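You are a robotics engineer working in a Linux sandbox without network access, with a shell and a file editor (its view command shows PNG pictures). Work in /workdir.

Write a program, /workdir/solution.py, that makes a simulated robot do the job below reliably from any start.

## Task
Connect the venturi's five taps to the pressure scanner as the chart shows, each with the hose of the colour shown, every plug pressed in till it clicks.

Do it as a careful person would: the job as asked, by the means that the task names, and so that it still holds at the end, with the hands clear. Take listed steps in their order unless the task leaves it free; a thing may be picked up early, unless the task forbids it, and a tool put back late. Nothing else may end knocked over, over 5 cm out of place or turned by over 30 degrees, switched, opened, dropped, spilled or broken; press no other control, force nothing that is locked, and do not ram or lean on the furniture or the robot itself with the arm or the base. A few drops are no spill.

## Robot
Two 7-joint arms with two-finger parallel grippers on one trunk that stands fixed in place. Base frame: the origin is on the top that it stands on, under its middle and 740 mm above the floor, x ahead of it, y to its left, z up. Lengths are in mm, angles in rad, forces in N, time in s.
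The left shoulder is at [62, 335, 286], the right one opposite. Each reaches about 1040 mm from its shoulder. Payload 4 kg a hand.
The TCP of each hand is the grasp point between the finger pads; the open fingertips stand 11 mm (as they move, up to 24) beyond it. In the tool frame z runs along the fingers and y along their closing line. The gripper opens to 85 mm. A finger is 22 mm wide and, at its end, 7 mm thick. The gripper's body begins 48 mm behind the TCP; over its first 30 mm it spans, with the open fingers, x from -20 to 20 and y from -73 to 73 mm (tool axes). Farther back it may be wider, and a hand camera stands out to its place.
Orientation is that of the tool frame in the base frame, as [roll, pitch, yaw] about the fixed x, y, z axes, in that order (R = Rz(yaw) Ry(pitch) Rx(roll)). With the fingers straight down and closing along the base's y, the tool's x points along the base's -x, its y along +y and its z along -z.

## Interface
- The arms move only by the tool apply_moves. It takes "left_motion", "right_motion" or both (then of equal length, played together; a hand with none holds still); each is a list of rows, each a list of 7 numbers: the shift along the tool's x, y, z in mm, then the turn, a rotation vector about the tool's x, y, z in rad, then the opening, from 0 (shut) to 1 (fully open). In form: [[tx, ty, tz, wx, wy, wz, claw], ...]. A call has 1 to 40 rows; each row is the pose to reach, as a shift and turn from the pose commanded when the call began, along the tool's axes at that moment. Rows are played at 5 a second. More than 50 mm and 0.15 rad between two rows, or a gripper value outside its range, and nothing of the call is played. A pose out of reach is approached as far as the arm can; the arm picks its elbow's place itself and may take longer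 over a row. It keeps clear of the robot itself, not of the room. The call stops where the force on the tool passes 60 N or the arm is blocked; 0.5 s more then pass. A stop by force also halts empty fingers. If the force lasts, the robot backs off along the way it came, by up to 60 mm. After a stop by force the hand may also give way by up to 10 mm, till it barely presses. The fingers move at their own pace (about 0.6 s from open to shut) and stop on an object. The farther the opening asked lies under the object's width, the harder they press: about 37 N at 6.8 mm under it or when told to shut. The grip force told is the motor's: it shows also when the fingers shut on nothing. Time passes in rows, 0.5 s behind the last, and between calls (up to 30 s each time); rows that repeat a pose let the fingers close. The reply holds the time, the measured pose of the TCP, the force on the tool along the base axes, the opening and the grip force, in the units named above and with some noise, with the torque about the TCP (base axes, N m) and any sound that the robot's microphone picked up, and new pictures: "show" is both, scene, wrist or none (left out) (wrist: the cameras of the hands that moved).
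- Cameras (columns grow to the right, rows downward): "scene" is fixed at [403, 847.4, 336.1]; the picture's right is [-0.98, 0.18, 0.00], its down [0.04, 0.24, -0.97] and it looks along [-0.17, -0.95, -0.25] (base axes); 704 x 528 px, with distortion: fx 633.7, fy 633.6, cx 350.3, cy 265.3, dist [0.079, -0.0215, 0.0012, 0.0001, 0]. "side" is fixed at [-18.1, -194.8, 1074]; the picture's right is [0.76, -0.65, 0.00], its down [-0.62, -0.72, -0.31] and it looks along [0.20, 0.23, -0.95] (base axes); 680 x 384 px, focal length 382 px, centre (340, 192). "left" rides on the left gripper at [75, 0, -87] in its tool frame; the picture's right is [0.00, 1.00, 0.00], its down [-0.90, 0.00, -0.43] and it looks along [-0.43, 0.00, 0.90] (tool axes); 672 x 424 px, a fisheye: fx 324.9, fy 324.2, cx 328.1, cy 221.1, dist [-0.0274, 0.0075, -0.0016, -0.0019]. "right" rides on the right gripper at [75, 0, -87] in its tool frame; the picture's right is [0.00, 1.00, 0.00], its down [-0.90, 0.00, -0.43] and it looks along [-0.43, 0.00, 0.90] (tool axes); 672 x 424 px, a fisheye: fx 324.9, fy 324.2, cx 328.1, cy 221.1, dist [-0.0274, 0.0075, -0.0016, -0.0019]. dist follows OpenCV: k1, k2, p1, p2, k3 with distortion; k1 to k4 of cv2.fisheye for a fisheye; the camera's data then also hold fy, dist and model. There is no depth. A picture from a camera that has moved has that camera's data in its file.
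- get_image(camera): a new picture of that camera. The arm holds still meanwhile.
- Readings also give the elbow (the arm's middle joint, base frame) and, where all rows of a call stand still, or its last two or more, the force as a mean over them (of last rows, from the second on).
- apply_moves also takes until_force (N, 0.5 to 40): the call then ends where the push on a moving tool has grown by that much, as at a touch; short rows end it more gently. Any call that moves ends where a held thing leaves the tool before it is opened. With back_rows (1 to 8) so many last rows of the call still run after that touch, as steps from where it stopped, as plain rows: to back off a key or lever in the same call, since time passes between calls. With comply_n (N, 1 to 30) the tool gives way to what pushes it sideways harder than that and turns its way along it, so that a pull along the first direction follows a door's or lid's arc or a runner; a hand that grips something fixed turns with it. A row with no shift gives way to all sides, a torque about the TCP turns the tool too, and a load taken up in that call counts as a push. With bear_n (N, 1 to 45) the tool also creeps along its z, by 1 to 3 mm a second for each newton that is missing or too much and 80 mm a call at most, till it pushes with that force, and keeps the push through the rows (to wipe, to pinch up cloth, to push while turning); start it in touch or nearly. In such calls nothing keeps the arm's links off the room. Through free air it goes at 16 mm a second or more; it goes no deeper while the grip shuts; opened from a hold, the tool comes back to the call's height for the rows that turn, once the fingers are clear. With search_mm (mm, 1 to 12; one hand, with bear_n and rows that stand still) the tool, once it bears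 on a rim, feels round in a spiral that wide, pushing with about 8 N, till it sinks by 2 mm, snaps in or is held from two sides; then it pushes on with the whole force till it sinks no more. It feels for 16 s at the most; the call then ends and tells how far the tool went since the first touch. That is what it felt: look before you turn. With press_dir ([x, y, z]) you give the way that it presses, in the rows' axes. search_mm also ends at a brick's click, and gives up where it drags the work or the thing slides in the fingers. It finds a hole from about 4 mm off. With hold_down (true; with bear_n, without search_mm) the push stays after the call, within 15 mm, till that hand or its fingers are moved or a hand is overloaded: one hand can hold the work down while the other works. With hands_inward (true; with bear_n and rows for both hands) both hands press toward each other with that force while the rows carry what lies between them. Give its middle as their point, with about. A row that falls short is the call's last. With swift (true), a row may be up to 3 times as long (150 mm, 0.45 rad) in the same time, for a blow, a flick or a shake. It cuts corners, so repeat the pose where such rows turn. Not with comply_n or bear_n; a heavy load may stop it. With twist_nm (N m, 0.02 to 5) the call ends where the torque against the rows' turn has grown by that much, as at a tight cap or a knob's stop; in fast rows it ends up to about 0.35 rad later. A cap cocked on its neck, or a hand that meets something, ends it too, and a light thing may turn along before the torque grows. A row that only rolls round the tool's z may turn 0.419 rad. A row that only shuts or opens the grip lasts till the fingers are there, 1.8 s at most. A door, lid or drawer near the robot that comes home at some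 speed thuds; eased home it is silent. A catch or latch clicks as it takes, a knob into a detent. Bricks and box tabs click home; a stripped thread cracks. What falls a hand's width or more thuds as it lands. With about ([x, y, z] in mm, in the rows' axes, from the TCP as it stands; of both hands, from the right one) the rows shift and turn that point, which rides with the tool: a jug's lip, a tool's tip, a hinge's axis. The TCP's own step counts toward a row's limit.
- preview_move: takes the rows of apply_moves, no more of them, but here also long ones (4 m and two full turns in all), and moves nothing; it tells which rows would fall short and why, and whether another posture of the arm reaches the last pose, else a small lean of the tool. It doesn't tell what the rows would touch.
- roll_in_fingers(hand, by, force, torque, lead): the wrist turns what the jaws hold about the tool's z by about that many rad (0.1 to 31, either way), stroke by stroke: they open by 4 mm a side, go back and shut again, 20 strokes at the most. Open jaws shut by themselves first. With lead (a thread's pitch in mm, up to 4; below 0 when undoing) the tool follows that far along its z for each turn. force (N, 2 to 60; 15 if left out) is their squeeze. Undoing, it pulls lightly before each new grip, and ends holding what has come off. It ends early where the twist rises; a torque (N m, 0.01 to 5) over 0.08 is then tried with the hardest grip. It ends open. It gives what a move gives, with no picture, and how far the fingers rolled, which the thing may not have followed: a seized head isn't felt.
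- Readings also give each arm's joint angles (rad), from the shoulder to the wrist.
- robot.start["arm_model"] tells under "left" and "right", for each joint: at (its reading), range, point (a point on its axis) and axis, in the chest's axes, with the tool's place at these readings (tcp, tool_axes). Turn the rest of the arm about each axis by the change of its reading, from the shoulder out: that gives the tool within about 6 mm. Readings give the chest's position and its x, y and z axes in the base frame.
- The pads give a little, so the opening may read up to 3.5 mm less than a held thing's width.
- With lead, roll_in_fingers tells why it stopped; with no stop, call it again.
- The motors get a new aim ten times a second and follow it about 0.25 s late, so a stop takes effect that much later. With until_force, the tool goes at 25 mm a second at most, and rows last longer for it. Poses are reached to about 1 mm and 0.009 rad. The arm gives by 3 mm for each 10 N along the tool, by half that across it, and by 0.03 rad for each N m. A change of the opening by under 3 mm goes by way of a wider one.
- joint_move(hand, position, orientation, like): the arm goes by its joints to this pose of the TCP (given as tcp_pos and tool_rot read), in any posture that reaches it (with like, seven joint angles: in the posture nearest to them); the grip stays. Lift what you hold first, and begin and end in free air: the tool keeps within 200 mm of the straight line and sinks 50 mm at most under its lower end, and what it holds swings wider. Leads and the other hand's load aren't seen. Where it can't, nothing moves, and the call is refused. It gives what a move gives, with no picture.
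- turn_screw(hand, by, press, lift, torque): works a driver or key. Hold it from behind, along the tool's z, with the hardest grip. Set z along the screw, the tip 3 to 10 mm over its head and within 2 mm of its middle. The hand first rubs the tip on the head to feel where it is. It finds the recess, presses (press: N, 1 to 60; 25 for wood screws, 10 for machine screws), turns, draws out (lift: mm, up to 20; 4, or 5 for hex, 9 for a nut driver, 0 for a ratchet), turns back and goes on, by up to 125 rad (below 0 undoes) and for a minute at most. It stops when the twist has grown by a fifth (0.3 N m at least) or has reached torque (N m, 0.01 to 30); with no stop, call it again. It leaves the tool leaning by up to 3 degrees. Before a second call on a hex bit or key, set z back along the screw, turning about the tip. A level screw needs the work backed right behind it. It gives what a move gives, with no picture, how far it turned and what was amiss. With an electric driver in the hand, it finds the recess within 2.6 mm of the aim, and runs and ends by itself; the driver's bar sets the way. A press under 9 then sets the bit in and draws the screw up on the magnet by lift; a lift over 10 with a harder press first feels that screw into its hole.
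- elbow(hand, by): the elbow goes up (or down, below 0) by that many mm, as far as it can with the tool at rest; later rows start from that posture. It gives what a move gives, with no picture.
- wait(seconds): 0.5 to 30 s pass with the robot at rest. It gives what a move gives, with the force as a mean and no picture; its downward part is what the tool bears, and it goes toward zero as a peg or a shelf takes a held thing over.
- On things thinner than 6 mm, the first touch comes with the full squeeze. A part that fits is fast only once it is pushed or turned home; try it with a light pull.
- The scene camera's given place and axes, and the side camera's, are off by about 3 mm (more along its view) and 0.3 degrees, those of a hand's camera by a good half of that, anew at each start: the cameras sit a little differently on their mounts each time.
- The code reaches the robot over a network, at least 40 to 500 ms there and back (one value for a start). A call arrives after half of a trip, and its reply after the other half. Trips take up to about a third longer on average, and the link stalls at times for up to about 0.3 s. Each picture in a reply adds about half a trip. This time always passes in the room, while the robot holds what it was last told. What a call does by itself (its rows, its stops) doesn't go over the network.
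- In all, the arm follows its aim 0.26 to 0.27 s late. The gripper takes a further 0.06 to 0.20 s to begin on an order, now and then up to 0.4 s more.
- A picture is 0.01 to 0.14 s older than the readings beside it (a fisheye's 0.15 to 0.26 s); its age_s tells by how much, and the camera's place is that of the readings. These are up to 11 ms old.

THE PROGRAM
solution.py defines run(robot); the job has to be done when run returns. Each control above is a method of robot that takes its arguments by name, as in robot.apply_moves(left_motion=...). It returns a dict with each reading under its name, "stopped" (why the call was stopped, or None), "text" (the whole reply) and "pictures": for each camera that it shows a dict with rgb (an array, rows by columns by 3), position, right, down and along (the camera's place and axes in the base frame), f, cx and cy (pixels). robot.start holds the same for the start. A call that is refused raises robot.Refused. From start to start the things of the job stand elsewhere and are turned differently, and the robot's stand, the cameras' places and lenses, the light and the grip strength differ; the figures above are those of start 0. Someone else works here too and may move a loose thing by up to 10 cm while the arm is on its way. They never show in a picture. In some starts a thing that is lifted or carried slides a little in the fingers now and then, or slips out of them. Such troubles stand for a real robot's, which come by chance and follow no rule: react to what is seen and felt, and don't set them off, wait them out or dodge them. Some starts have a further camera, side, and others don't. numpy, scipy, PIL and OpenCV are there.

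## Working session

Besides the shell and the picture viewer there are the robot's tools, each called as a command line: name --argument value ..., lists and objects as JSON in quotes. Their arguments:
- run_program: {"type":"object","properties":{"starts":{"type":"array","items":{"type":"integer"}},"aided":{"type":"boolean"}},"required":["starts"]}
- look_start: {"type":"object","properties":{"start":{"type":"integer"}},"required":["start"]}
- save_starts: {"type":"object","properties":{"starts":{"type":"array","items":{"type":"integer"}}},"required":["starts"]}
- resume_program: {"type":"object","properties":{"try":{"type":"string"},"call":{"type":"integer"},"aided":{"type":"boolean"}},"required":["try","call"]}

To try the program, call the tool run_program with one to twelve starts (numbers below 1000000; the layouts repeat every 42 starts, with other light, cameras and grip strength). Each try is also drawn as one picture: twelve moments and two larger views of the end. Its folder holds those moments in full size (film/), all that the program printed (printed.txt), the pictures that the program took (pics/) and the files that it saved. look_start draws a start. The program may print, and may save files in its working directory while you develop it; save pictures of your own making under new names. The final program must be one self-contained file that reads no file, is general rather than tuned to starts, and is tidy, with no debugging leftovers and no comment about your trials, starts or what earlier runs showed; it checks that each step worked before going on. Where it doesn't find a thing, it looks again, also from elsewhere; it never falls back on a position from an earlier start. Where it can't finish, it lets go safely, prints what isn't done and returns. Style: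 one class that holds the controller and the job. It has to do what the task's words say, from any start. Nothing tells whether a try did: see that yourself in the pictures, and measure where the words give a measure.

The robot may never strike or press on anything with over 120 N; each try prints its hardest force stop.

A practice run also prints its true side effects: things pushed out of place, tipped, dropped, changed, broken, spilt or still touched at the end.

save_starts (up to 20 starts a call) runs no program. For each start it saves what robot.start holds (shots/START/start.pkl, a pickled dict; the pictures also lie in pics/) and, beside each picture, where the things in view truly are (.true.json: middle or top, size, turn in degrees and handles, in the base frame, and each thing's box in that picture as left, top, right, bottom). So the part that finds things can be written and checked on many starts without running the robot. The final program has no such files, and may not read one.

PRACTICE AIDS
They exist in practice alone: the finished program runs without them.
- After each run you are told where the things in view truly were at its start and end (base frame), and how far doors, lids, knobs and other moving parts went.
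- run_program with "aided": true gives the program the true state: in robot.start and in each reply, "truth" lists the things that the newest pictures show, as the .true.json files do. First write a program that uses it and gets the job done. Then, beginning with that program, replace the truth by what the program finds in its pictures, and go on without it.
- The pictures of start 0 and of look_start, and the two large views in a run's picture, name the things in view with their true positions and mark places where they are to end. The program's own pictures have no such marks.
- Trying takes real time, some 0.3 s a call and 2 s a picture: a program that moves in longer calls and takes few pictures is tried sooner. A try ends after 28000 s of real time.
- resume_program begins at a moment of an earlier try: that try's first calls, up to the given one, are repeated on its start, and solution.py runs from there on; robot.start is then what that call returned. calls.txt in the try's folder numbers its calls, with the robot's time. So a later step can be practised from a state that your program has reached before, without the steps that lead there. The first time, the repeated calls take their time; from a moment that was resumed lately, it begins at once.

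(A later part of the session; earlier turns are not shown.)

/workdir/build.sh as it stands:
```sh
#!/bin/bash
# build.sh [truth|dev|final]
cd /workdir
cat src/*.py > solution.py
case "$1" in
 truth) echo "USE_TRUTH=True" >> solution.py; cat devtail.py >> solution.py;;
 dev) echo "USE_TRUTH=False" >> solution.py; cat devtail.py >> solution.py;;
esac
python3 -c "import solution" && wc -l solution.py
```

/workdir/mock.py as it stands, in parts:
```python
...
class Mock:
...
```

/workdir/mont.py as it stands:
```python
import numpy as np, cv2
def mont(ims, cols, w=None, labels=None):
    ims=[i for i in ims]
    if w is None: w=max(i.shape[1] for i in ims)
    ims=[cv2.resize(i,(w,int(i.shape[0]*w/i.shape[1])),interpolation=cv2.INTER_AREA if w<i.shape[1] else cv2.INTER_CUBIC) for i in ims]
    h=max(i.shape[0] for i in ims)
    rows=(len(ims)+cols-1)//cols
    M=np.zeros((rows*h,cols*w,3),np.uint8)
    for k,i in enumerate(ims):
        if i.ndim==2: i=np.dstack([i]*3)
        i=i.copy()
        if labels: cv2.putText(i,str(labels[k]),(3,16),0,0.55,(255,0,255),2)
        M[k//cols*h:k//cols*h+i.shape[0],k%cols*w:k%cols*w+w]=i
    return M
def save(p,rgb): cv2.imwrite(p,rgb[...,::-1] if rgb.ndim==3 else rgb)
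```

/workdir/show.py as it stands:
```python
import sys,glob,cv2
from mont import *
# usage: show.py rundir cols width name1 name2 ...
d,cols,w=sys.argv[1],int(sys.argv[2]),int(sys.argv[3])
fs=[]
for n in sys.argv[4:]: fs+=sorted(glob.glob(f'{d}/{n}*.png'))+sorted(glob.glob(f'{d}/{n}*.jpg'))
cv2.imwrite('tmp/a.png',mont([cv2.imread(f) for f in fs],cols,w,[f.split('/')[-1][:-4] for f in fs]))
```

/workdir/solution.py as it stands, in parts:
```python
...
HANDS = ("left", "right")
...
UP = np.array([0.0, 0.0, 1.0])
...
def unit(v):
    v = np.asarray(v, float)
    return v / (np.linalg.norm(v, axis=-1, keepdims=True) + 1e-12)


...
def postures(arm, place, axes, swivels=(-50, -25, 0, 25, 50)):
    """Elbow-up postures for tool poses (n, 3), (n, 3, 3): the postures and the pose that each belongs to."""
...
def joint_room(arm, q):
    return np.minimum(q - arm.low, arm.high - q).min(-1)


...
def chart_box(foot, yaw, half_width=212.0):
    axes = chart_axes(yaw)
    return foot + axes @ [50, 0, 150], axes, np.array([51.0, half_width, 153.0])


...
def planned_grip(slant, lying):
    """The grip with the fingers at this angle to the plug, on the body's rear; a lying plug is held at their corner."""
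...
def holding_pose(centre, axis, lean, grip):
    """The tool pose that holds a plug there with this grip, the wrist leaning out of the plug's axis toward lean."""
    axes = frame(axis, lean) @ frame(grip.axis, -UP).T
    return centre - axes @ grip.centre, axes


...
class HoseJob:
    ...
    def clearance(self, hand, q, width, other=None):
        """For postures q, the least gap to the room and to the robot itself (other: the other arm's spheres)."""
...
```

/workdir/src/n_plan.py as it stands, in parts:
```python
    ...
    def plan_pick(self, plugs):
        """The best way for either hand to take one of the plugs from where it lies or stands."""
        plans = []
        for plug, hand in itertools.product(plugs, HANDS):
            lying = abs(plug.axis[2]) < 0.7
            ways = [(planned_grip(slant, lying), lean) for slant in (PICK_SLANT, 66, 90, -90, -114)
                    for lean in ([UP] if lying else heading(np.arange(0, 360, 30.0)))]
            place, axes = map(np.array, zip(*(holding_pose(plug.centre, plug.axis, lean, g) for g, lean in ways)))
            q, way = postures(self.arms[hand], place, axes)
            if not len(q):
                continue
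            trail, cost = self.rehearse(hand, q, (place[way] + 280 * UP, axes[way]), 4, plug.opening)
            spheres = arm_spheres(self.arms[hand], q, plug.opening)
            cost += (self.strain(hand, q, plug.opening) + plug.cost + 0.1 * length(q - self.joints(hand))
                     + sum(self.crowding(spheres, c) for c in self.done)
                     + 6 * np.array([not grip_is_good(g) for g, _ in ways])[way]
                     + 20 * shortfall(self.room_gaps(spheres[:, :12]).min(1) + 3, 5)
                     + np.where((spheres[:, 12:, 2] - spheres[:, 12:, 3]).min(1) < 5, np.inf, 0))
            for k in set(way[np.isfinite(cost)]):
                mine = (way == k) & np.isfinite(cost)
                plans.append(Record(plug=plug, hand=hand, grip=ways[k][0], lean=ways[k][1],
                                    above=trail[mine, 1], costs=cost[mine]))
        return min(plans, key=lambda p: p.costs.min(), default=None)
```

```bash
cd /workdir && grep plan_pick tmp/mock.txt | sed 's/.*-> //' | sed 's/raw=.*hand=/hand=/' | cut -c1-260; grep -c LIMIT tmp/mock.txt; cat > t6.py <<'EOF'
import sys
exec(open('solution.py').read())
from mock import *
m=Mock(globals(),0); j=HoseJob(m); j.boxes=[chart_box(np.array([436.,220,0]),0.)]
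for c,a in (([281,-24,8],[.99,.16,0]),([306,-337,8],[.92,-.38,0]),([107,-254,8],[-.92,.38,0]),([68,-60,8],[-.98,-.2,0])):
  for h in HANDS:
    p,R=holding_pose(np.array(c,float),unit(a),UP,planned_grip(42,True))
    q,_=postures(j.arms[h],p[None],R[None])
    print(c,h,len(q))
    if len(q): print('   room',joint_room(j.arms[h],q),'\n   gap',j.clearance(h,q,38))
EOF
python3 t6.py
```

```text
{plug={centre=[281.08 -23.95   8.  ] axis=[0.99 0.16 0.  ] hand=left grip={centre=[ 1.03  0.   21.69] axis=[0.91 0.   0.41]} lean=[0. 0. 1.] costs=[ 9.65  9.22  9.2   9.24  9.49  9.38  9.43 10.32  9.32  9.26 10.14  9.45]} (0.2s)
{plug={centre=[281.08 -23.95   8.  ] axis=[0.99 0.16 0.  ] hand=left grip={centre=[ 1.03  0.   21.69] axis=[0.91 0.   0.41]} lean=[0. 0. 1.] costs=[ 9.65  9.22  9.2   9.24  9.49  9.38  9.43 10.32  9.32  9.26 10.14  9.45]} (0.2s)
{plug={centre=[397.04 -72.69   8.  ] axis=[0.99 0.11 0.  ] hand=left grip={centre=[-0.63  0.   25.05] axis=[0.67 0.   0.74]} lean=[0. 0. 1.] costs=[1.38 0.94 0.73 0.5  1.19 0.48 0.48 0.5  1.24 1.03 1.28 1.   0.6  1.32]} (0.2s)
{plug={centre=[ 306.46 -337.69    8.  ] axis=[ 0.92 -0.38  0.  ] hand=right grip={centre=[ 1.03 -0.   21.69] axis=[-0.91  0.   -0.41]} lean=[0. 0. 1.] costs=[ 7.14  6.59  6.69  7.37  8.77  7.42  7.28  7.08  6.87  7.52 10.65  7.77]} (0.1s)
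{plug={centre=[ 306.46 -337.69    8.  ] axis=[ 0.92 -0.38  0.  ] hand=right grip={centre=[ 1.03 -0.   21.69] axis=[-0.91  0.   -0.41]} lean=[0. 0. 1.] costs=[ 7.14  6.51  6.61  7.3   8.71  7.4   7.29  7.02  6.81  7.46 10.6   7.76]} (0.1s)
{plug={centre=[371.07 -34.09   8.  ] axis=[ 0.99 -0.15  0.  ] hand=right grip={centre=[ 1.03 -0.   21.69] axis=[-0.91  0.   -0.41]} lean=[0. 0. 1.] costs=[7.12 6.96 7.22 8.15 9.57 7.99 8.45]} (0.2s)
{plug={centre=[371.07 -34.09   8.  ] axis=[ 0.99 -0.15  0.  ] hand=right grip={centre=[ 1.03 -0.   21.69] axis=[-0.91  0.   -0.41]} lean=[0. 0. 1.] costs=[7.13 6.95 7.21 8.12 9.53 7.94 8.42]} (0.2s)
{plug={centre=[ 377.22 -128.62    8.  ] axis=[0.96 0.27 0.  ] hand=left grip={centre=[-0.63  0.   25.05] axis=[0.67 0.   0.74]} lean=[0. 0. 1.] costs=[2.58 0.35 0.31 0.54 2.7  0.48 0.45 0.73 2.23 0.49 1.65 2.34 0.59 1.88]} (0.2s)
0
[281, -24, 8] left 14
   room [0.15 0.49 0.48 0.34 0.51 0.5  0.49 0.06 0.45 0.52 0.36 0.41 0.45 0.04] 
   gap [  3.03 -68.05 -36.63   3.03   3.03   3.03 -68.5  -36.5  -74.43 -36.17   3.03   3.03 -74.83 -36.14]
[281, -24, 8] right 15
   room [0.08 0.1  0.09 0.07 0.08 0.09 0.11 0.11 0.04 0.11 0.08 0.11 0.1  0.08 0.07] 
   gap [-75.07   3.03   3.03 -13.02 -74.95   3.03   3.03   3.03 -13.15 -75.09   3.03 -13.31 -74.84   3.03   3.03]
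[306, -337, 8] left 18
   room [0.65 0.83 0.87 1.06 0.92 0.65 0.96 1.1  0.7  0.04 0.67 0.38 0.39 0.82 0.67 0.38 0.39 0.04] 
   gap [-29.86 -29.86 -29.86 -29.86 -64.86 -29.86 -29.86 -29.86 -29.86 -64.58 -29.86 -29.86 -29.86 -62.07 -29.86 -29.86 -29.86 -61.78]
[306, -337, 8] right 0
[107, -254, 8] left 0
[107, -254, 8] right 17
   room [0.1  0.11 0.14 0.15 0.1  0.11 0.13 0.12 0.15 0.14 0.14 0.11 0.1  0.15 0.14 0.11 0.1 ] 
   gap [-12.16 -12.16 -12.16 -12.16 -12.16 -12.16 -12.16 -12.16 -12.16 -12.16 -12.15 -12.16 -12.16 -12.16 -12.15 -12.16 -12.16]
[68, -60, 8] left 14
   room [0.62 0.61 0.21 0.1  0.42 0.6  0.58 0.32 0.21 0.41 0.11 0.4  0.45 0.3 ] 
   gap [18.86 18.86 18.86 18.86 18.86 18.86 18.86 18.86 18.86 18.86 18.86 18.86 18.86 18.86]
[68, -60, 8] right 18
   room [0.3  0.07 0.08 0.55 0.56 0.4  0.53 0.51 0.07 0.26 0.31 0.09 0.41 0.17 0.39 0.46 0.05 0.17] 
   gap [18.86 18.86 18.86 18.86 18.86 18.86 18.86 18.86 18.86 18.86 18.86 18.86 18.86 18.86 18.86 18.86 18.86 18.86]
```

```bash
cd /workdir && sed -i 's/for slant in (PICK_SLANT, 66, 90, -90, -114)/for slant in (PICK_SLANT, 49, 66, 90, -90, -114)/; s/+ 6 \* np.array(\[not grip_is_good(g) for g, _ in ways\])\[way\]/+ np.array([abs(angle(g.axis, UP) - PICK_SLANT) \/ 4 if grip_is_good(g) else 6 for g, _ in ways])[way]/' src/n_plan.py && ./build.sh truth
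```

```text
1211 solution.py
```

run_program --starts '[0,1,2]' --aided true

```text
start 0: the program ran to its end; ended at 4416 s after 2023 calls; force stops 0; side effects: vt red hose a is still touched; vt red hose b is still touched; picture: runs/009_start0/film.png
truly, at the start (base frame, mm): red pressure hose middle [180.0, -68.0, 9.0]; red hose plug middle [63.0, -62.0, 8.0], turned -80.0 degrees; red hose plug middle [287.0, -23.0, 8.0], turned -80.0 degrees; yellow pressure hose middle [197.0, -320.0, 4.0]; yellow hose plug middle [102.0, -252.0, 8.0], turned -113.0 degrees; yellow hose plug middle [312.0, -340.0, 8.0], turned -113.0 degrees; green pressure hose middle [260.0, -43.0, 4.0]; green hose plug middle [152.0, 2.0, 8.0], turned -99.0 degrees; green hose plug middle [377.0, -35.0, 8.0], turned -99.0 degrees; blue pressure hose middle [280.0, -181.0, 4.0]; blue hose plug middle [162.0, -183.0, 8.0], turned -76.0 degrees; blue hose plug middle [383.0, -127.0, 8.0], turned -76.0 degrees; white pressure hose middle [294.0, -114.0, 4.0]; white hose plug middle [177.0, -103.0, 8.0], turned -82.0 degrees; white hose plug middle [403.0, -72.0, 8.0], turned -82.0 degrees; hose chart middle [532.0, 223.0, 133.0], turned -86.0 degrees
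truly, at the end (base frame, mm): red pressure hose middle [249.0, 292.0, 389.0]; red hose plug middle [210.0, 321.0, 358.0], turned 119.0 degrees; red hose plug middle [334.0, 261.0, 356.0], turned 149.0 degrees; yellow pressure hose middle [197.0, -320.0, 4.0]; yellow hose plug middle [102.0, -252.0, 8.0], turned -113.0 degrees; yellow hose plug middle [312.0, -340.0, 8.0], turned -113.0 degrees; green pressure hose middle [260.0, -43.0, 4.0]; green hose plug middle [152.0, 2.0, 8.0], turned -99.0 degrees; green hose plug middle [377.0, -35.0, 8.0], turned -99.0 degrees; blue pressure hose middle [280.0, -181.0, 4.0]; blue hose plug middle [162.0, -183.0, 8.0], turned -76.0 degrees; blue hose plug middle [383.0, -127.0, 8.0], turned -76.0 degrees; white pressure hose middle [294.0, -114.0, 4.0]; white hose plug middle [177.0, -103.0, 8.0], turned -82.0 degrees; white hose plug middle [403.0, -72.0, 8.0], turned -82.0 degrees; hose chart middle [532.0, 223.0, 133.0], turned -86.0 degrees

start 1: the program ran to its end; ended at 1437 s after 824 calls; force stops 0; side effects: none; picture: runs/009_start1/film.png
truly, at the start (base frame, mm): red pressure hose middle [287.0, -234.0, 4.0]; red hose plug middle [172.0, -211.0, 8.0], turned -88.0 degrees; red hose plug middle [400.0, -203.0, 8.0], turned -88.0 degrees; yellow pressure hose middle [320.0, -331.0, 4.0]; yellow hose plug middle [207.0, -301.0, 8.0], turned -92.0 degrees; yellow hose plug middle [435.0, -309.0, 8.0], turned -93.0 degrees; green pressure hose middle [234.0, -85.0, 4.0]; green hose plug middle [117.0, -77.0, 8.0], turned -80.0 degrees; green hose plug middle [342.0, -39.0, 8.0], turned -80.0 degrees; blue pressure hose middle [194.0, -295.0, 4.0]; blue hose plug middle [94.0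, -234.0, 8.0], turned -108.0 degrees; blue hose plug middle [311.0, -304.0, 8.0], turned -108.0 degrees; white pressure hose middle [352.0, -193.0, 4.0]; white hose plug middle [243.0, -177.0, 8.0], turned -87.0 degrees; white hose plug middle [471.0, -167.0, 8.0], turned -87.0 degrees; hose chart middle [564.0, 106.0, 133.0], turned -92.0 degrees
truly, at the end (base frame, mm): red pressure hose middle [305.0, 219.0, 101.0]; red hose plug middle [255.0, 270.0, 57.0], turned -59.0 degrees; red hose plug middle [375.0, 215.0, 55.0], turned -148.0 degrees; yellow pressure hose middle [320.0, 174.0, 103.0]; yellow hose plug middle [255.0, 215.0, 57.0], turned 71.0 degrees; yellow hose plug middle [375.0, 105.0, 55.0], turned 144.0 degrees; green pressure hose middle [325.0, 200.0, 107.0]; green hose plug middle [255.0, 160.0, 57.0], turned -68.0 degrees; green hose plug middle [375.0, 270.0, 55.0], turned -92.0 degrees; blue pressure hose middle [320.0, 103.0, 108.0]; blue hose plug middle [375.0, 50.0, 55.0], turned 114.0 degrees; blue hose plug middle [255.0, 104.0, 57.0], turned 96.0 degrees; white pressure hose middle [305.0, 121.0, 104.0]; white hose plug middle [374.0, 160.0, 55.0], turned 111.0 degrees; white hose plug middle [256.0, 50.0, 57.0], turned 131.0 degrees; hose chart middle [564.0, 106.0, 133.0], turned -92.0 degrees

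start 2: the program ran to its end; ended at 659 s after 505 calls; force stops 0; side effects: vt red hose a is still touched; picture: runs/009_start2/film.png
truly, at the start (base frame, mm): red pressure hose middle [202.0, -36.0, 5.0]; red hose plug middle [102.0, 27.0, 8.0], turned -109.0 degrees; red hose plug middle [319.0, -50.0, 9.0], turned -110.0 degrees; yellow pressure hose middle [245.0, -285.0, 4.0]; yellow hose plug middle [132.0, -256.0, 8.0], turned -91.0 degrees; yellow hose plug middle [360.0, -261.0, 8.0], turned -91.0 degrees; green pressure hose middle [288.0, -44.0, 4.0]; green hose plug middle [183.0, 8.0, 8.0], turned -103.0 degrees; green hose plug middle [405.0, -44.0, 8.0], turned -103.0 degrees; blue pressure hose middle [334.0, -202.0, 4.0]; blue hose plug middle [221.0, -168.0, 8.0], turned -94.0 degrees; blue hose plug middle [449.0, -182.0, 8.0], turned -94.0 degrees; white pressure hose middle [293.0, -91.0, 6.0]; white hose plug middle [198.0, -29.0, 9.0], turned -112.0 degrees; white hose plug middle [407.0, -88.0, 8.0], turned -99.0 degrees; venturi logbook middle [628.0, -290.0, 7.0], turned -177.0 degrees
truly, at the end (base frame, mm): red pressure hose middle [288.0, -168.0, 308.0]; red hose plug middle [234.0, -119.0, 351.0], turned -102.0 degrees; red hose plug middle [318.0, -188.0, 191.0], turned -166.0 degrees; yellow pressure hose middle [245.0, -285.0, 4.0]; yellow hose plug middle [132.0, -256.0, 8.0], turned -91.0 degrees; yellow hose plug middle [360.0, -261.0, 8.0], turned -91.0 degrees; green pressure hose middle [287.0, -44.0, 4.0]; green hose plug middle [183.0, 9.0, 8.0], turned -104.0 degrees; green hose plug middle [405.0, -44.0, 8.0], turned -103.0 degrees; blue pressure hose middle [334.0, -202.0, 4.0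]; blue hose plug middle [221.0, -168.0, 8.0], turned -94.0 degrees; blue hose plug middle [449.0, -182.0, 8.0], turned -94.0 degrees; white pressure hose middle [285.0, -70.0, 4.0]; white hose plug middle [183.0, -10.0, 8.0], turned -105.0 degrees; white hose plug middle [403.0, -89.0, 8.0], turned -115.0 degrees; hose chart middle [559.0, 262.0, 133.0], turned -84.0 degrees
```

```bash
cd /workdir; grep -n -m1 '>> pick' runs/009_start0/log.txt; awk '/>> pick/{f=1} f' runs/009_start0/log.txt | sed 's/ raw=[^}]*}/}/g' | cut -c1-250 | head -120
```

```text
42:>> pick [red]
>> pick [red]
#46 98s joint r [275.    3.4 281. ] F[ 0. -0. -0.] w85.1   
#47 100s joint r [ 256.9 -133.6  337. ] F[ 0. -0.  1.] w85.1   
#48 101s wait   
  = lying_plugs [{hand=right n=49} red] -> [{centre=[ 68.88 -60.82   8.  ] axis=[-0.98 -0.2   0.  ]} {centre=[281.08 -23.95   8.  ] axis=[0.99 0.16 0.  ]}] (0.0s)
  = finger_room [{hand=right n=49} {centre=[ 68.88 -60.82   8.  ] axis=[-0.98 -0.2   0.  ]}] -> [40.00 0.00] (0.0s)
  = finger_room [{hand=right n=49} {centre=[281.08 -23.95   8.  ] axis=[0.99 0.16 0.  ]}] -> [40.00 0.00] (0.0s)
  = plan_pick [[{centre=[ 68.88 -60.82   8.  ] axis=[-0.98 -0.2   0.  ]} {centre=[281.08 -23.95   8.  ] axis=[0.99 0.16 0.  ]}]] -> {plug={centre=[281.08 -23.95   8.  ] axis=[0.99 0.16 0.  ]} hand=right grip={centre=[ 0.  0. 17.] axis=[1. 0. 0.]} lea
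#50 104s joint r [352.4 -96.6 335.9] F[-0. -1.  1.] w85.1   
#51 106s wait   
  = lying_plugs [{hand=right n=52} red] -> [{centre=[ 68.88 -60.82   8.  ] axis=[-0.98 -0.2   0.  ]} {centre=[281.08 -23.95   8.  ] axis=[0.99 0.16 0.  ]}] (0.0s)
  = finger_room [{hand=right n=52} {centre=[ 68.88 -60.82   8.  ] axis=[-0.98 -0.2   0.  ]}] -> [40.00 0.00] (0.0s)
  = finger_room [{hand=right n=52} {centre=[281.08 -23.95   8.  ] axis=[0.99 0.16 0.  ]}] -> [40.00 0.00] (0.0s)
  = plan_pick [[{centre=[ 68.88 -60.82   8.  ] axis=[-0.98 -0.2   0.  ]} {centre=[281.08 -23.95   8.  ] axis=[0.99 0.16 0.  ]}]] -> {plug={centre=[281.08 -23.95   8.  ] axis=[0.99 0.16 0.  ]} hand=right grip={centre=[ 0.  0. 17.] axis=[1. 0. 0.]} lea
#53 107s apply r [352.1 -96.6 336. ] F[ 0. -0.  0.] w85.1   
#54 109s joint r [280.9 -24.1 164.6] F[ 1. -0.  0.] w85.1   
  = plug_near [[{hand=right n=55}] red {centre=[281.08 -23.95   8.  ] axis=[0.99 0.16 0.  ]}] -> {centre=[281.08 -23.95   8.  ] axis=[0.99 0.16 0.  ]} (0.0s)
#56 111s apply r [281.  -25.   94.5] F[-1. -0. -1.] w85.1   
  = plug_near [[{hand=right n=57}] red {centre=[281.08 -23.95   8.  ] axis=[0.99 0.16 0.  ]}] -> {centre=[281.08 -23.95   8.  ] axis=[0.99 0.16 0.  ]} (0.0s)
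  = finger_room [{hand=right n=57} {centre=[281.08 -23.95   8.  ] axis=[0.99 0.16 0.  ]}] -> [25.00 11.98] (0.0s)
#58 112s apply r [280.3 -23.7  49.8] F[-0.  0. -0.] w24.7   
#59 115s apply r [280.5 -24.3  24.6] F[-1.  0.  0.] w24.7 {'until_force': 8}  
#60 116s apply r [280.5 -24.2  24.7] F[ 0.  1. -0.] w15.9   
#61 121s apply r [280.3 -23.9 304.8] F[-0. -0.  0.] w15.9   
>> take_other_end [red right]
  = held_plug [[{hand=right n=62}] red right {centre=[ 0.58 -0.18 16.7 ] axis=[1. 0. 0.]}] -> {centre=[ 0.72  0.11 16.8 ] axis=[1.   0.01 0.  ]} (0.0s)
  = plan_meeting [red right] -> {cost=0.28 socket={right:[206.1  320.69  49.72] left:[325.95 265.31  48.02]} lean={right:0.00 left:0.00} yaw=192.00 spot=[ 240. -110.  180.]} (0.1s)
#63 123s apply l [330.3 511.7 379.9] F[ 0. -0. -0.] w70.3   
#64 124s joint r [ 327.1 -149.3  395.6] F[ 0.  0. -0.] w16.1   
red hose: no clear way for the left arm
>> recover []
#65 127s apply l [330.3 511.6 380. ] F[ 0. -0.  0.] w70.3 r [ 327.1 -148.8  395.2] F[-0.  0. -0.] w16.1   
>> take_other_end [red right]
  = held_plug [[{hand=right n=66}] red right {centre=[ 0.72  0.11 16.8 ] axis=[1.   0.01 0.  ]}] -> {centre=[ 0.24 -0.27 16.2 ] axis=[ 1.   -0.02  0.  ]} (0.0s)
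  = plan_meeting [red right] -> {cost=0.23 socket={right:[206.1  320.69  49.72] left:[325.95 265.31  48.02]} lean={right:0.00 left:0.00} yaw=192.00 spot=[ 240. -110.  180.]} (0.1s)
#67 128s apply l [330.3 511.6 380. ] F[ 0.  0. -0.] w70.3   
#68 130s joint r [ 327.1 -148.8  395.2] F[-1.  1. -1.] w15.5   
#69 132s joint l [394.4 308.4 412. ] F[-0. -0.  0.] w70.3   
#70 135s joint l [318.4 100.3 448.6] F[0. 0. 1.] w70.3   
#71 139s joint l [120.  -19.3 490.8] F[ 0. -0. -0.] w70.3   
#72 142s joint l [ 125.2 -134.2  231.9] F[-0.  0. -1.] w70.3   
#73 144s wait   
  = hanging_plug [[{hand=left n=74} {hand=right n=75}] red {centre=[ 240. -110.  180.] axis=[-0. -0. -1.]} 100] -> {centre=[ 219.93 -132.84  200.81] axis=[-0.15 -0.19 -0.97]} (0.0s)
#76 146s wait   
  = hanging_plug [[{hand=left n=77} {hand=right n=78}] red {centre=[ 219.93 -132.84  200.81] axis=[-0.15 -0.19 -0.97]} 100] -> {centre=[ 219.93 -132.84  200.81] axis=[-0.15 -0.19 -0.97]} (0.0s)
#79 148s apply r [ 346.2 -125.8  374.6] F[0. 0. 0.] w15.5   
#80 150s wait   
  = hanging_plug [[{hand=left n=81} {hand=right n=82}] red {centre=[ 240. -110.  180.] axis=[-0.15 -0.19 -0.97]} 40] -> {centre=[ 239.15 -110.63  180.73] axis=[-0.19 -0.23 -0.95]} (0.0s)
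#83 152s apply l [ 193.  -119.9  214.8] F[ 0.  0. -1.] w70.3   
#84 154s wait   
  = hanging_plug [[{hand=left n=85} {hand=right n=86}] red {centre=[ 239.15 -110.63  180.73] axis=[-0.19 -0.23 -0.95]} 25] -> {centre=[ 239.15 -110.63  180.73] axis=[-0.19 -0.23 -0.95]} (0.0s)
#87 156s apply l [ 237.3 -110.4  200.9] F[-0. -0.  1.] w70.3   
#88 157s wait   
  = hanging_plug [[{hand=left n=89} {hand=right n=90}] red {centre=[ 239.15 -110.63  180.73] axis=[-0.19 -0.23 -0.95]} 15] -> {centre=[ 239.15 -110.63  180.73] axis=[-0.19 -0.23 -0.95]} (0.0s)
#91 159s apply l [ 237.2 -110.6  201.1] F[-0. -0.  1.] w70.3   
#92 160s apply l [ 237.1 -110.6  201. ] F[ 0. -0. -0.] w16.1   
>> plug_in [red]
  = held_plug [[{hand=left n=93} {hand=right n=94}] red left {centre=[ 5.27  0.   19.51] axis=[0.59 0.   0.81]}] -> {centre=[ 6.36 -0.61 21.35] axis=[0.59 0.01 0.81]} (0.0s)
  = held_plug [[{hand=left n=93} {hand=right n=94}] red right {centre=[ 0.24 -0.27 16.2 ] axis=[ 1.   -0.02  0.  ]}] -> {centre=[ 0.56  0.25 16.6 ] axis=[1.   0.01 0.  ]} (0.0s)
>> let_go [right]
#95 162s apply r [ 346.1 -126.   374.5] F[ 0.  0. -1.] w70.4   
#96 164s apply r [ 410.4 -154.1  394.3] F[-0. -0.  0.] w70.4   
>> take_other_end [red left]
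  = held_plug [[{hand=left n=97}] red left {centre=[ 6.36 -0.61 21.35] axis=[0.59 0.01 0.81]}] -> {centre=[ 6.56 -0.31 21.13] axis=[ 0.56 -0.03  0.83]} (0.0s)
  = plan_meeting [red left] -> {cost=8.31 socket={left:[206.1  320.69  49.72] right:[325.95 265.31  48.02]} lean={left:45.00 right:330.00} yaw=288.00 spot=[ 330. -140.  180.]} (2.3s)
#98 168s apply r [ 410.3 -154.   394.4] F[-0.  0.  0.] w70.4   
#99 170s joint r [ 417.8 -353.8  388.2] F[-0. -1.  1.] w70.4   
#100 172s joint r [ 329.9 -511.5  380.2] F[-0.  1.  0.] w70.4   
#101 176s joint l [300.5 -34.8 349.9] F[ 0. -0.  0.] w16.1   
#102 179s joint l [285.1  24.6 471.6] F[ 0. -0.  0.] w16.1   
#103 182s joint l [257.4  -1.7 477.9] F[-0.  0.  0.] w16.1   
#104 185s joint l [320.6 -45.5 361.5] F[ 0. -1. -0.] w16.1   
#105 188s joint r [ 365.7 -251.2  231.6] F[ 1.  0. -0.] w70.4   
#106 189s wait   
  = hanging_plug [[{hand=left n=107} {hand=right n=108}] red {centre=[ 330. -140.  180.] axis=[-0. -0. -1.]} 100] -> {centre=[ 262.13 -115.75  198.84] axis=[-0.19  0.13 -0.97]} (0.0s)
#109 191s wait   
  = hanging_plug [[{hand=left n=110} {hand=right n=111}] red {centre=[ 262.13 -115.75  198.84] axis=[-0.19  0.13 -0.97]} 100] -> {centre=[ 262.13 -115.75  198.84] axis=[-0.19  0.13 -0.97]} (0.0s)
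#112 195s apply l [389.  -70.  342.9] F[ 0.  0. -1.] w16.1   
#113 196s wait   
  = hanging_plug [[{hand=left n=114} {hand=right n=115}] red {centre=[ 330. -140.  180.] axis=[-0.19  0.13 -0.97]} 40] -> {centre=[ 331.13 -141.75  180.84] axis=[-0.19  0.13 -0.97]} (0.0s)
#116 199s apply r [ 348.  -194.4  211.9] F[0. 0. 1.] w70.4   
#117 200s wait   
  = hanging_plug [[{hand=left n=118} {hand=right n=119}] red {centre=[ 331.13 -141.75  180.84] axis=[-0.19  0.13 -0.97]} 25] -> {centre=[ 331.13 -141.75  180.84] axis=[-0.19  0.13 -0.97]} (0.0s)
#120 202s apply r [ 333.9 -151.7  197.8] F[ 0. -0. -1.] w70.4   
#121 204s wait   
  = hanging_plug [[{hand=left n=122} {hand=right n=123}] red {centre=[ 331.13 -141.75  180.84] axis=[-0.19  0.13 -0.97]} 15] -> {centre=[ 331.13 -141.75  180.84] axis=[-0.19  0.13 -0.97]} (0.0s)
#124 205s apply r [ 334.  -151.9  197.9] F[ 1. -0.  1.] w70.4   
#125 207s apply r [ 334.1 -151.9  197.9] F[ 0. -0.  1.] w16.0   
>> plug_in [red]
  = held_plug [[{hand=left n=126} {hand=right n=127}] red left {centre=[ 6.56 -0.31 21.13] axis=[ 0.56 -0.03  0.83]}] -> {centre=[ 6.7   0.21 20.93] axis=[0.57 0.02 0.82]} (0.0s)
  = held_plug [[{hand=left n=126} {hand=right n=127}] red right {centre=[ 5.27  0.   19.51] axis=[0.59 0.   0.81]}] -> {centre=[ 5.05  0.11 19.35] axis=[0.58 0.07 0.81]} (0.0s)
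  = plan_carry [{cost=8.31 socket={left:[206.1  320.69  49.72] right:[325.95 265.31  48.02]} lean={left:45.00 right:330.00} yaw=288.00 spot=[ 330. -140.  180.]}] -> {left:37.50 right:315.00} (0.1s)
#128 214s apply l [210.7 324.3 200.9] F[ 1.  0. -1.] w16.1 r [330.2 260.  196.2] F[ 0. -0. -1.] w16.0   
#129 216s apply l [211.  324.9 124.3] F[-0. -0.  1.] w16.1 r [331.3 258.7 119.1] F[-2.  1.  0.] w16.0   
>> press_in [red left]
#130 218s apply l [211.1 324.6 107.6] F[0. 0. 0.] w16.1   
  = held_plug [[{hand=left n=131} {hand=right n=132}] red left {centre=[ 6.7   0.21 20.93] axis=[0.57 0.02 0.82]}] -> {centre=[ 6.47 -1.12 22.03] axis=[0.67 0.22 0.71]} (0.0s)
  = held_plug [[{hand=left n=131} {hand=right n=132}] red right {centre=[ 5.05  0.11 19.35] axis=[0.58 0.07 0.81]}] -> {centre=[ 4.82 -0.33 19.1 ] axis=[ 0.56 -0.01  0.83]} (0.0s)
#133 220s apply l [216.7 325.3  98.2] F[0. 0. 0.] w16.1   
#134 221s apply l [218.  325.2  98.4] F[ 1. -0.  0.] w16.1   
#135 223s apply l [217.7 325.5  93.2] F[1. 0. 1.] w16.1 {'until_force': 6} STOP stopped in row 9 (left hand): the force on the tool changed by as much as was asked; the commanded pose now lies on the row's line, as far along as the tool got 
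  = height_of [left] -> 10.79 (0.0s)
#136 233s apply l [220.6 324.1  88.1] F[-1.  1.  2.] w16.1 {'bear_n': 16} STOP stopped in row 10 (left hand): it sank and bears again, or is held from two sides; the commanded pose is now the measured one ['the left tool went since the first touch: [
  = height_of [left] -> 5.99 (0.0s)
#137 235s apply l [220.8 324.3  88. ] F[-1.  0.  1.] w16.1 {'until_force': 12} STOP stopped in row 10 (left hand): the force on the tool changed by as much as was asked; the commanded pose now lies on the row's line, as far along as the tool go 
#138 237s apply l [218.  325.2 106.1] F[0. 0. 0.] w16.1   
  = held_plug [[{hand=left n=139} {hand=right n=140}] red left {centre=[ 6.47 -1.12 22.03] axis=[0.67 0.22 0.71]}] -> {centre=[ 6.18 -1.65 21.61] axis=[0.67 0.26 0.7 ]} (0.0s)
  = held_plug [[{hand=left n=139} {hand=right n=140}] red right {centre=[ 4.82 -0.33 19.1 ] axis=[ 0.56 -0.01  0.83]}] -> {centre=[ 4.65 -0.35 19.1 ] axis=[ 0.56 -0.01  0.83]} (0.0s)
#141 238s apply l [218.2 325.1  97.7] F[-0. -0. -0.] w16.1   
#142 239s apply l [218.2 325.1  97.8] F[-0. -0. -1.] w16.1   
#143 242s apply l [218.3 325.1  93. ] F[ 1. -0.  2.] w16.1 {'until_force': 6} STOP stopped in row 8 (left hand): the force on the tool changed by as much as was asked; the commanded pose now lies on the row's line, as far along as the tool got 
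  = height_of [left] -> 11.52 (0.0s)
#144 246s apply l [220.9 323.7  87.4] F[-1. -1.  1.] w16.1 {'bear_n': 16} STOP stopped in row 10 (left hand): it sank and bears again, or is held from two sides; the commanded pose is now the measured one ['the left tool went since the first touch: [
  = height_of [left] -> 5.99 (0.0s)
#145 249s apply l [221.  323.8  87.4] F[-1.  0.  1.] w16.1 {'until_force': 12} STOP stopped in row 9 (left hand): the force on the tool changed by as much as was asked; the commanded pose now lies on the row's line, as far along as the tool got 
#146 250s apply l [217.9 325.6 105.5] F[ 1.  0. -1.] w16.1   
  = held_plug [[{hand=left n=147} {hand=right n=148}] red left {centre=[ 6.18 -1.65 21.61] axis=[0.67 0.26 0.7 ]}] -> {centre=[ 5.8  -1.66 21.65] axis=[0.67 0.26 0.69]} (0.0s)
  = held_plug [[{hand=left n=147} {hand=right n=148}] red right {centre=[ 4.65 -0.35 19.1 ] axis=[ 0.56 -0.01  0.83]}] -> {centre=[ 4.65 -0.35 19.1 ] axis=[ 0.56 -0.01  0.83]} (0.0s)
#149 252s apply l [217.7 325.6  97.2] F[0. 0. 0.] w16.1   
#150 253s apply l [217.8 325.6  97.3] F[ 0.  0. -0.] w16.1   
```

```bash
cd /workdir && awk '/>> take/{f=1} f' runs/009_start2/log.txt | sed 's/ raw=[^}]*}/}/g' | cut -c1-220 | head -24; grep -h 'hose:' runs/009_start*/log.txt | sort | uniq -c
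```

```text
>> take_other_end [red right]
  = held_plug [[{hand=right n=62}] red right {centre=[-0.96 -0.09 24.68] axis=[ 0.67 -0.    0.74]}] -> {centre=[-1.6  -0.11 24.11] axis=[0.67 0.05 0.74]} (0.0s)
  = plan_meeting [red right] -> {cost=2.58 socket={right:[254.98 319.12  50.18] left:[374.89 263.86  48.73]} lean={right:225.00 left:60.00} yaw=48.00 spot=[ 240. -110.  180.]} (1.8s)
#63 146s apply l [329.9 511.5 380.1] F[-0. -0.  0.] w70.3   
#64 149s joint r [341.4 189.1 357.8] F[-0. -1. -1.] w16.2   
REFUSED joint_move it found no way there; nothing moved
REFUSED joint_move it found no way there; nothing moved
REFUSED joint_move it found no way there; nothing moved
REFUSED joint_move it found no way there; nothing moved
red hose: the right arm refuses to go there
>> recover []
#65 152s apply l [329.9 511.5 380. ] F[-1. -1. -1.] w70.3 r [341.  189.1 379.2] F[-1.  1.  0.] w16.2   
>> take_other_end [red right]
  = held_plug [[{hand=right n=66}] red right {centre=[-1.6  -0.11 24.11] axis=[0.67 0.05 0.74]}] -> {centre=[-0.7   0.24 24.28] axis=[ 0.67 -0.    0.75]} (0.0s)
  = plan_meeting [red right] -> {cost=2.86 socket={right:[374.89 263.86  48.73] left:[254.98 319.12  50.18]} lean={right:300.00 left:60.00} yaw=72.00 spot=[400. -90. 180.]} (1.9s)
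#67 156s apply l [329.9 511.5 380. ] F[ 0. -0. -0.] w70.3   
REFUSED joint_move it found no way there; nothing moved
REFUSED joint_move it found no way there; nothing moved
#68 159s joint r [250.2 193.2 357.1] F[ 0. -1.  0.] w16.2   
REFUSED joint_move it found no way there; nothing moved
REFUSED joint_move it found no way there; nothing moved
red hose: the right arm refuses to go there
>> recover []
#69 161s apply l [329.9 511.5 380. ] F[0. 0. 0.] w70.3 r [250.9 194.3 379.4] F[ 0. -1.  0.] w16.2   
     13 blue hose: a plug did not click
     12 blue hose: the hanging plug was not found
     14 green hose: a plug did not click
     12 green hose: the hanging plug was not found
      5 red hose: a plug did not click
      1 red hose: no clear way for the left arm
     11 red hose: the right arm refuses to go there
     14 white hose: a plug did not click
     12 white hose: the right arm refuses to go there
     15 yellow hose: a plug did not click
     12 yellow hose: the right arm refuses to go there
```

```bash
cd /workdir
python3 - <<'EOF'
import glob,os,re
for s in (0,1,2):
    fs=sorted(glob.glob(f'runs/009_start{s}/v0*.pkl')+glob.glob(f'runs/009_start{s}/v[12]*.pkl'))
    ps=sorted(glob.glob(f'runs/009_start{s}/pics/*.png'))
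    print(s,len(fs),len(ps),[ (os.path.basename(f),round(os.path.getmtime(f)-os.path.getmtime(fs[0]))) for f in fs[::max(1,len(fs)//8)]], os.path.getmtime(f'runs/009_start{s}/film.png')-os.path.getmtime('solution.py'))
    print([ (os.path.basename(f),round(os.path.getmtime(f)-os.path.getmtime('solution.py'))) for f in ps[::max(1,len(ps)//8)]])
EOF
ls runs/009_start1 | grep -v '^v0' ; head -5 runs/009_start1/calls.txt | cut -c1-200; cat runs/009_start1/printed.txt | tail -5; du -sh runs; df -h . | tail -1
grep -A3 -m3 'held_plug.*n=13[19]\|held_plug.*n=126' runs/009_start0/log.txt | grep -c . ; grep -m3 'went since' runs/009_start0/log.txt | cut -c200-600
```

```text
0 580 584 [('v0009.pkl', 0), ('v0236.pkl', 870), ('v0497.pkl', 2143), ('v0745.pkl', 3177), ('v0993.pkl', 4162), ('v1246.pkl', 5454), ('v1497.pkl', 6749), ('v1746.pkl', 8293), ('v2008.pkl', 9774)] -1797949324.4834585
[('000_left.png', -1797949324), ('1160_right.png', -1797949324), ('1394_right.png', -1797949324), ('1622_left.png', -1797949324), ('1860_right.png', -1797949324), ('214_right.png', -1797949324), ('488_left.png', -1797949324), ('743_right.png', -1797949324)]
1 251 255 [('v0009.pkl', 0), ('v0118.pkl', 306), ('v0226.pkl', 699), ('v0327.pkl', 1108), ('v0411.pkl', 1403), ('v0510.pkl', 1760), ('v0603.pkl', 2057), ('v0715.pkl', 2476), ('v0810.pkl', 2817)] -1797949324.4834585
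[('000_left.png', -1797949324), ('130_right.png', -1797949324), ('252_left.png', -1797949324), ('365_right.png', -1797949324), ('445_left.png', -1797949324), ('555_left.png', -1797949324), ('651_right.png', -1797949324), ('753_left.png', -1797949324), ('857_right.png', -1797949324)]
2 118 122 [('v0009.pkl', 0), ('v0075.pkl', 233), ('v0117.pkl', 476), ('v0159.pkl', 678), ('v0203.pkl', 897), ('v0238.pkl', 1001), ('v0276.pkl', 1115), ('v0315.pkl', 1225), ('v0350.pkl', 1329)] -1797949324.4834585
[('000_left.png', -1797949324), ('083_right.png', -1797949324), ('202_right.png', -1797949324), ('313_right.png', -1797949324), ('384_left.png', -1797949324), ('426_left.png', -1797949324), ('468_left.png', -1797949324), ('510_left.png', -1797949324), ('552_left.png', -1797949324)]
calls.txt
film
film.png
log.txt
pics
printed.txt
solution.py
vision.pkl
1 1.5 s apply_moves
2 3.6 s apply_moves
3 7.5 s joint_move
4 10.8 s joint_move
5 14.1 s joint_move
1.3G	runs
/dev/vda        252G  2.8G   79G   4% /
10
d one ['the left tool went since the first touch: [2.9, -1.5, -4.9]']
d one ['the left tool went since the first touch: [2.5, -1.6, -5.1]']
d one ['the left tool went since the first touch: [4.8, -2.4, -5.7]']
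```

```bash
cd /workdir && ls runs/009_start0/pics | sed -n '60,100p' | grep png | tr '\n' ' '; python3 show.py runs/009_start0/pics 2 672 126 127 131 132 139 140
```

```text
1025_right.png 102_left.png 1031_left.png 1032_right.png 1037_left.png 1038_right.png 103_right.png 1045_left.png 1046_right.png 1052_left.png 1053_right.png 1059_left.png 1060_right.png 1067_left.png 1068_right.png 1072_left.png 1073_right.png 1079_left.png 107_left.png 1080_right.png 1086_left.png 
```

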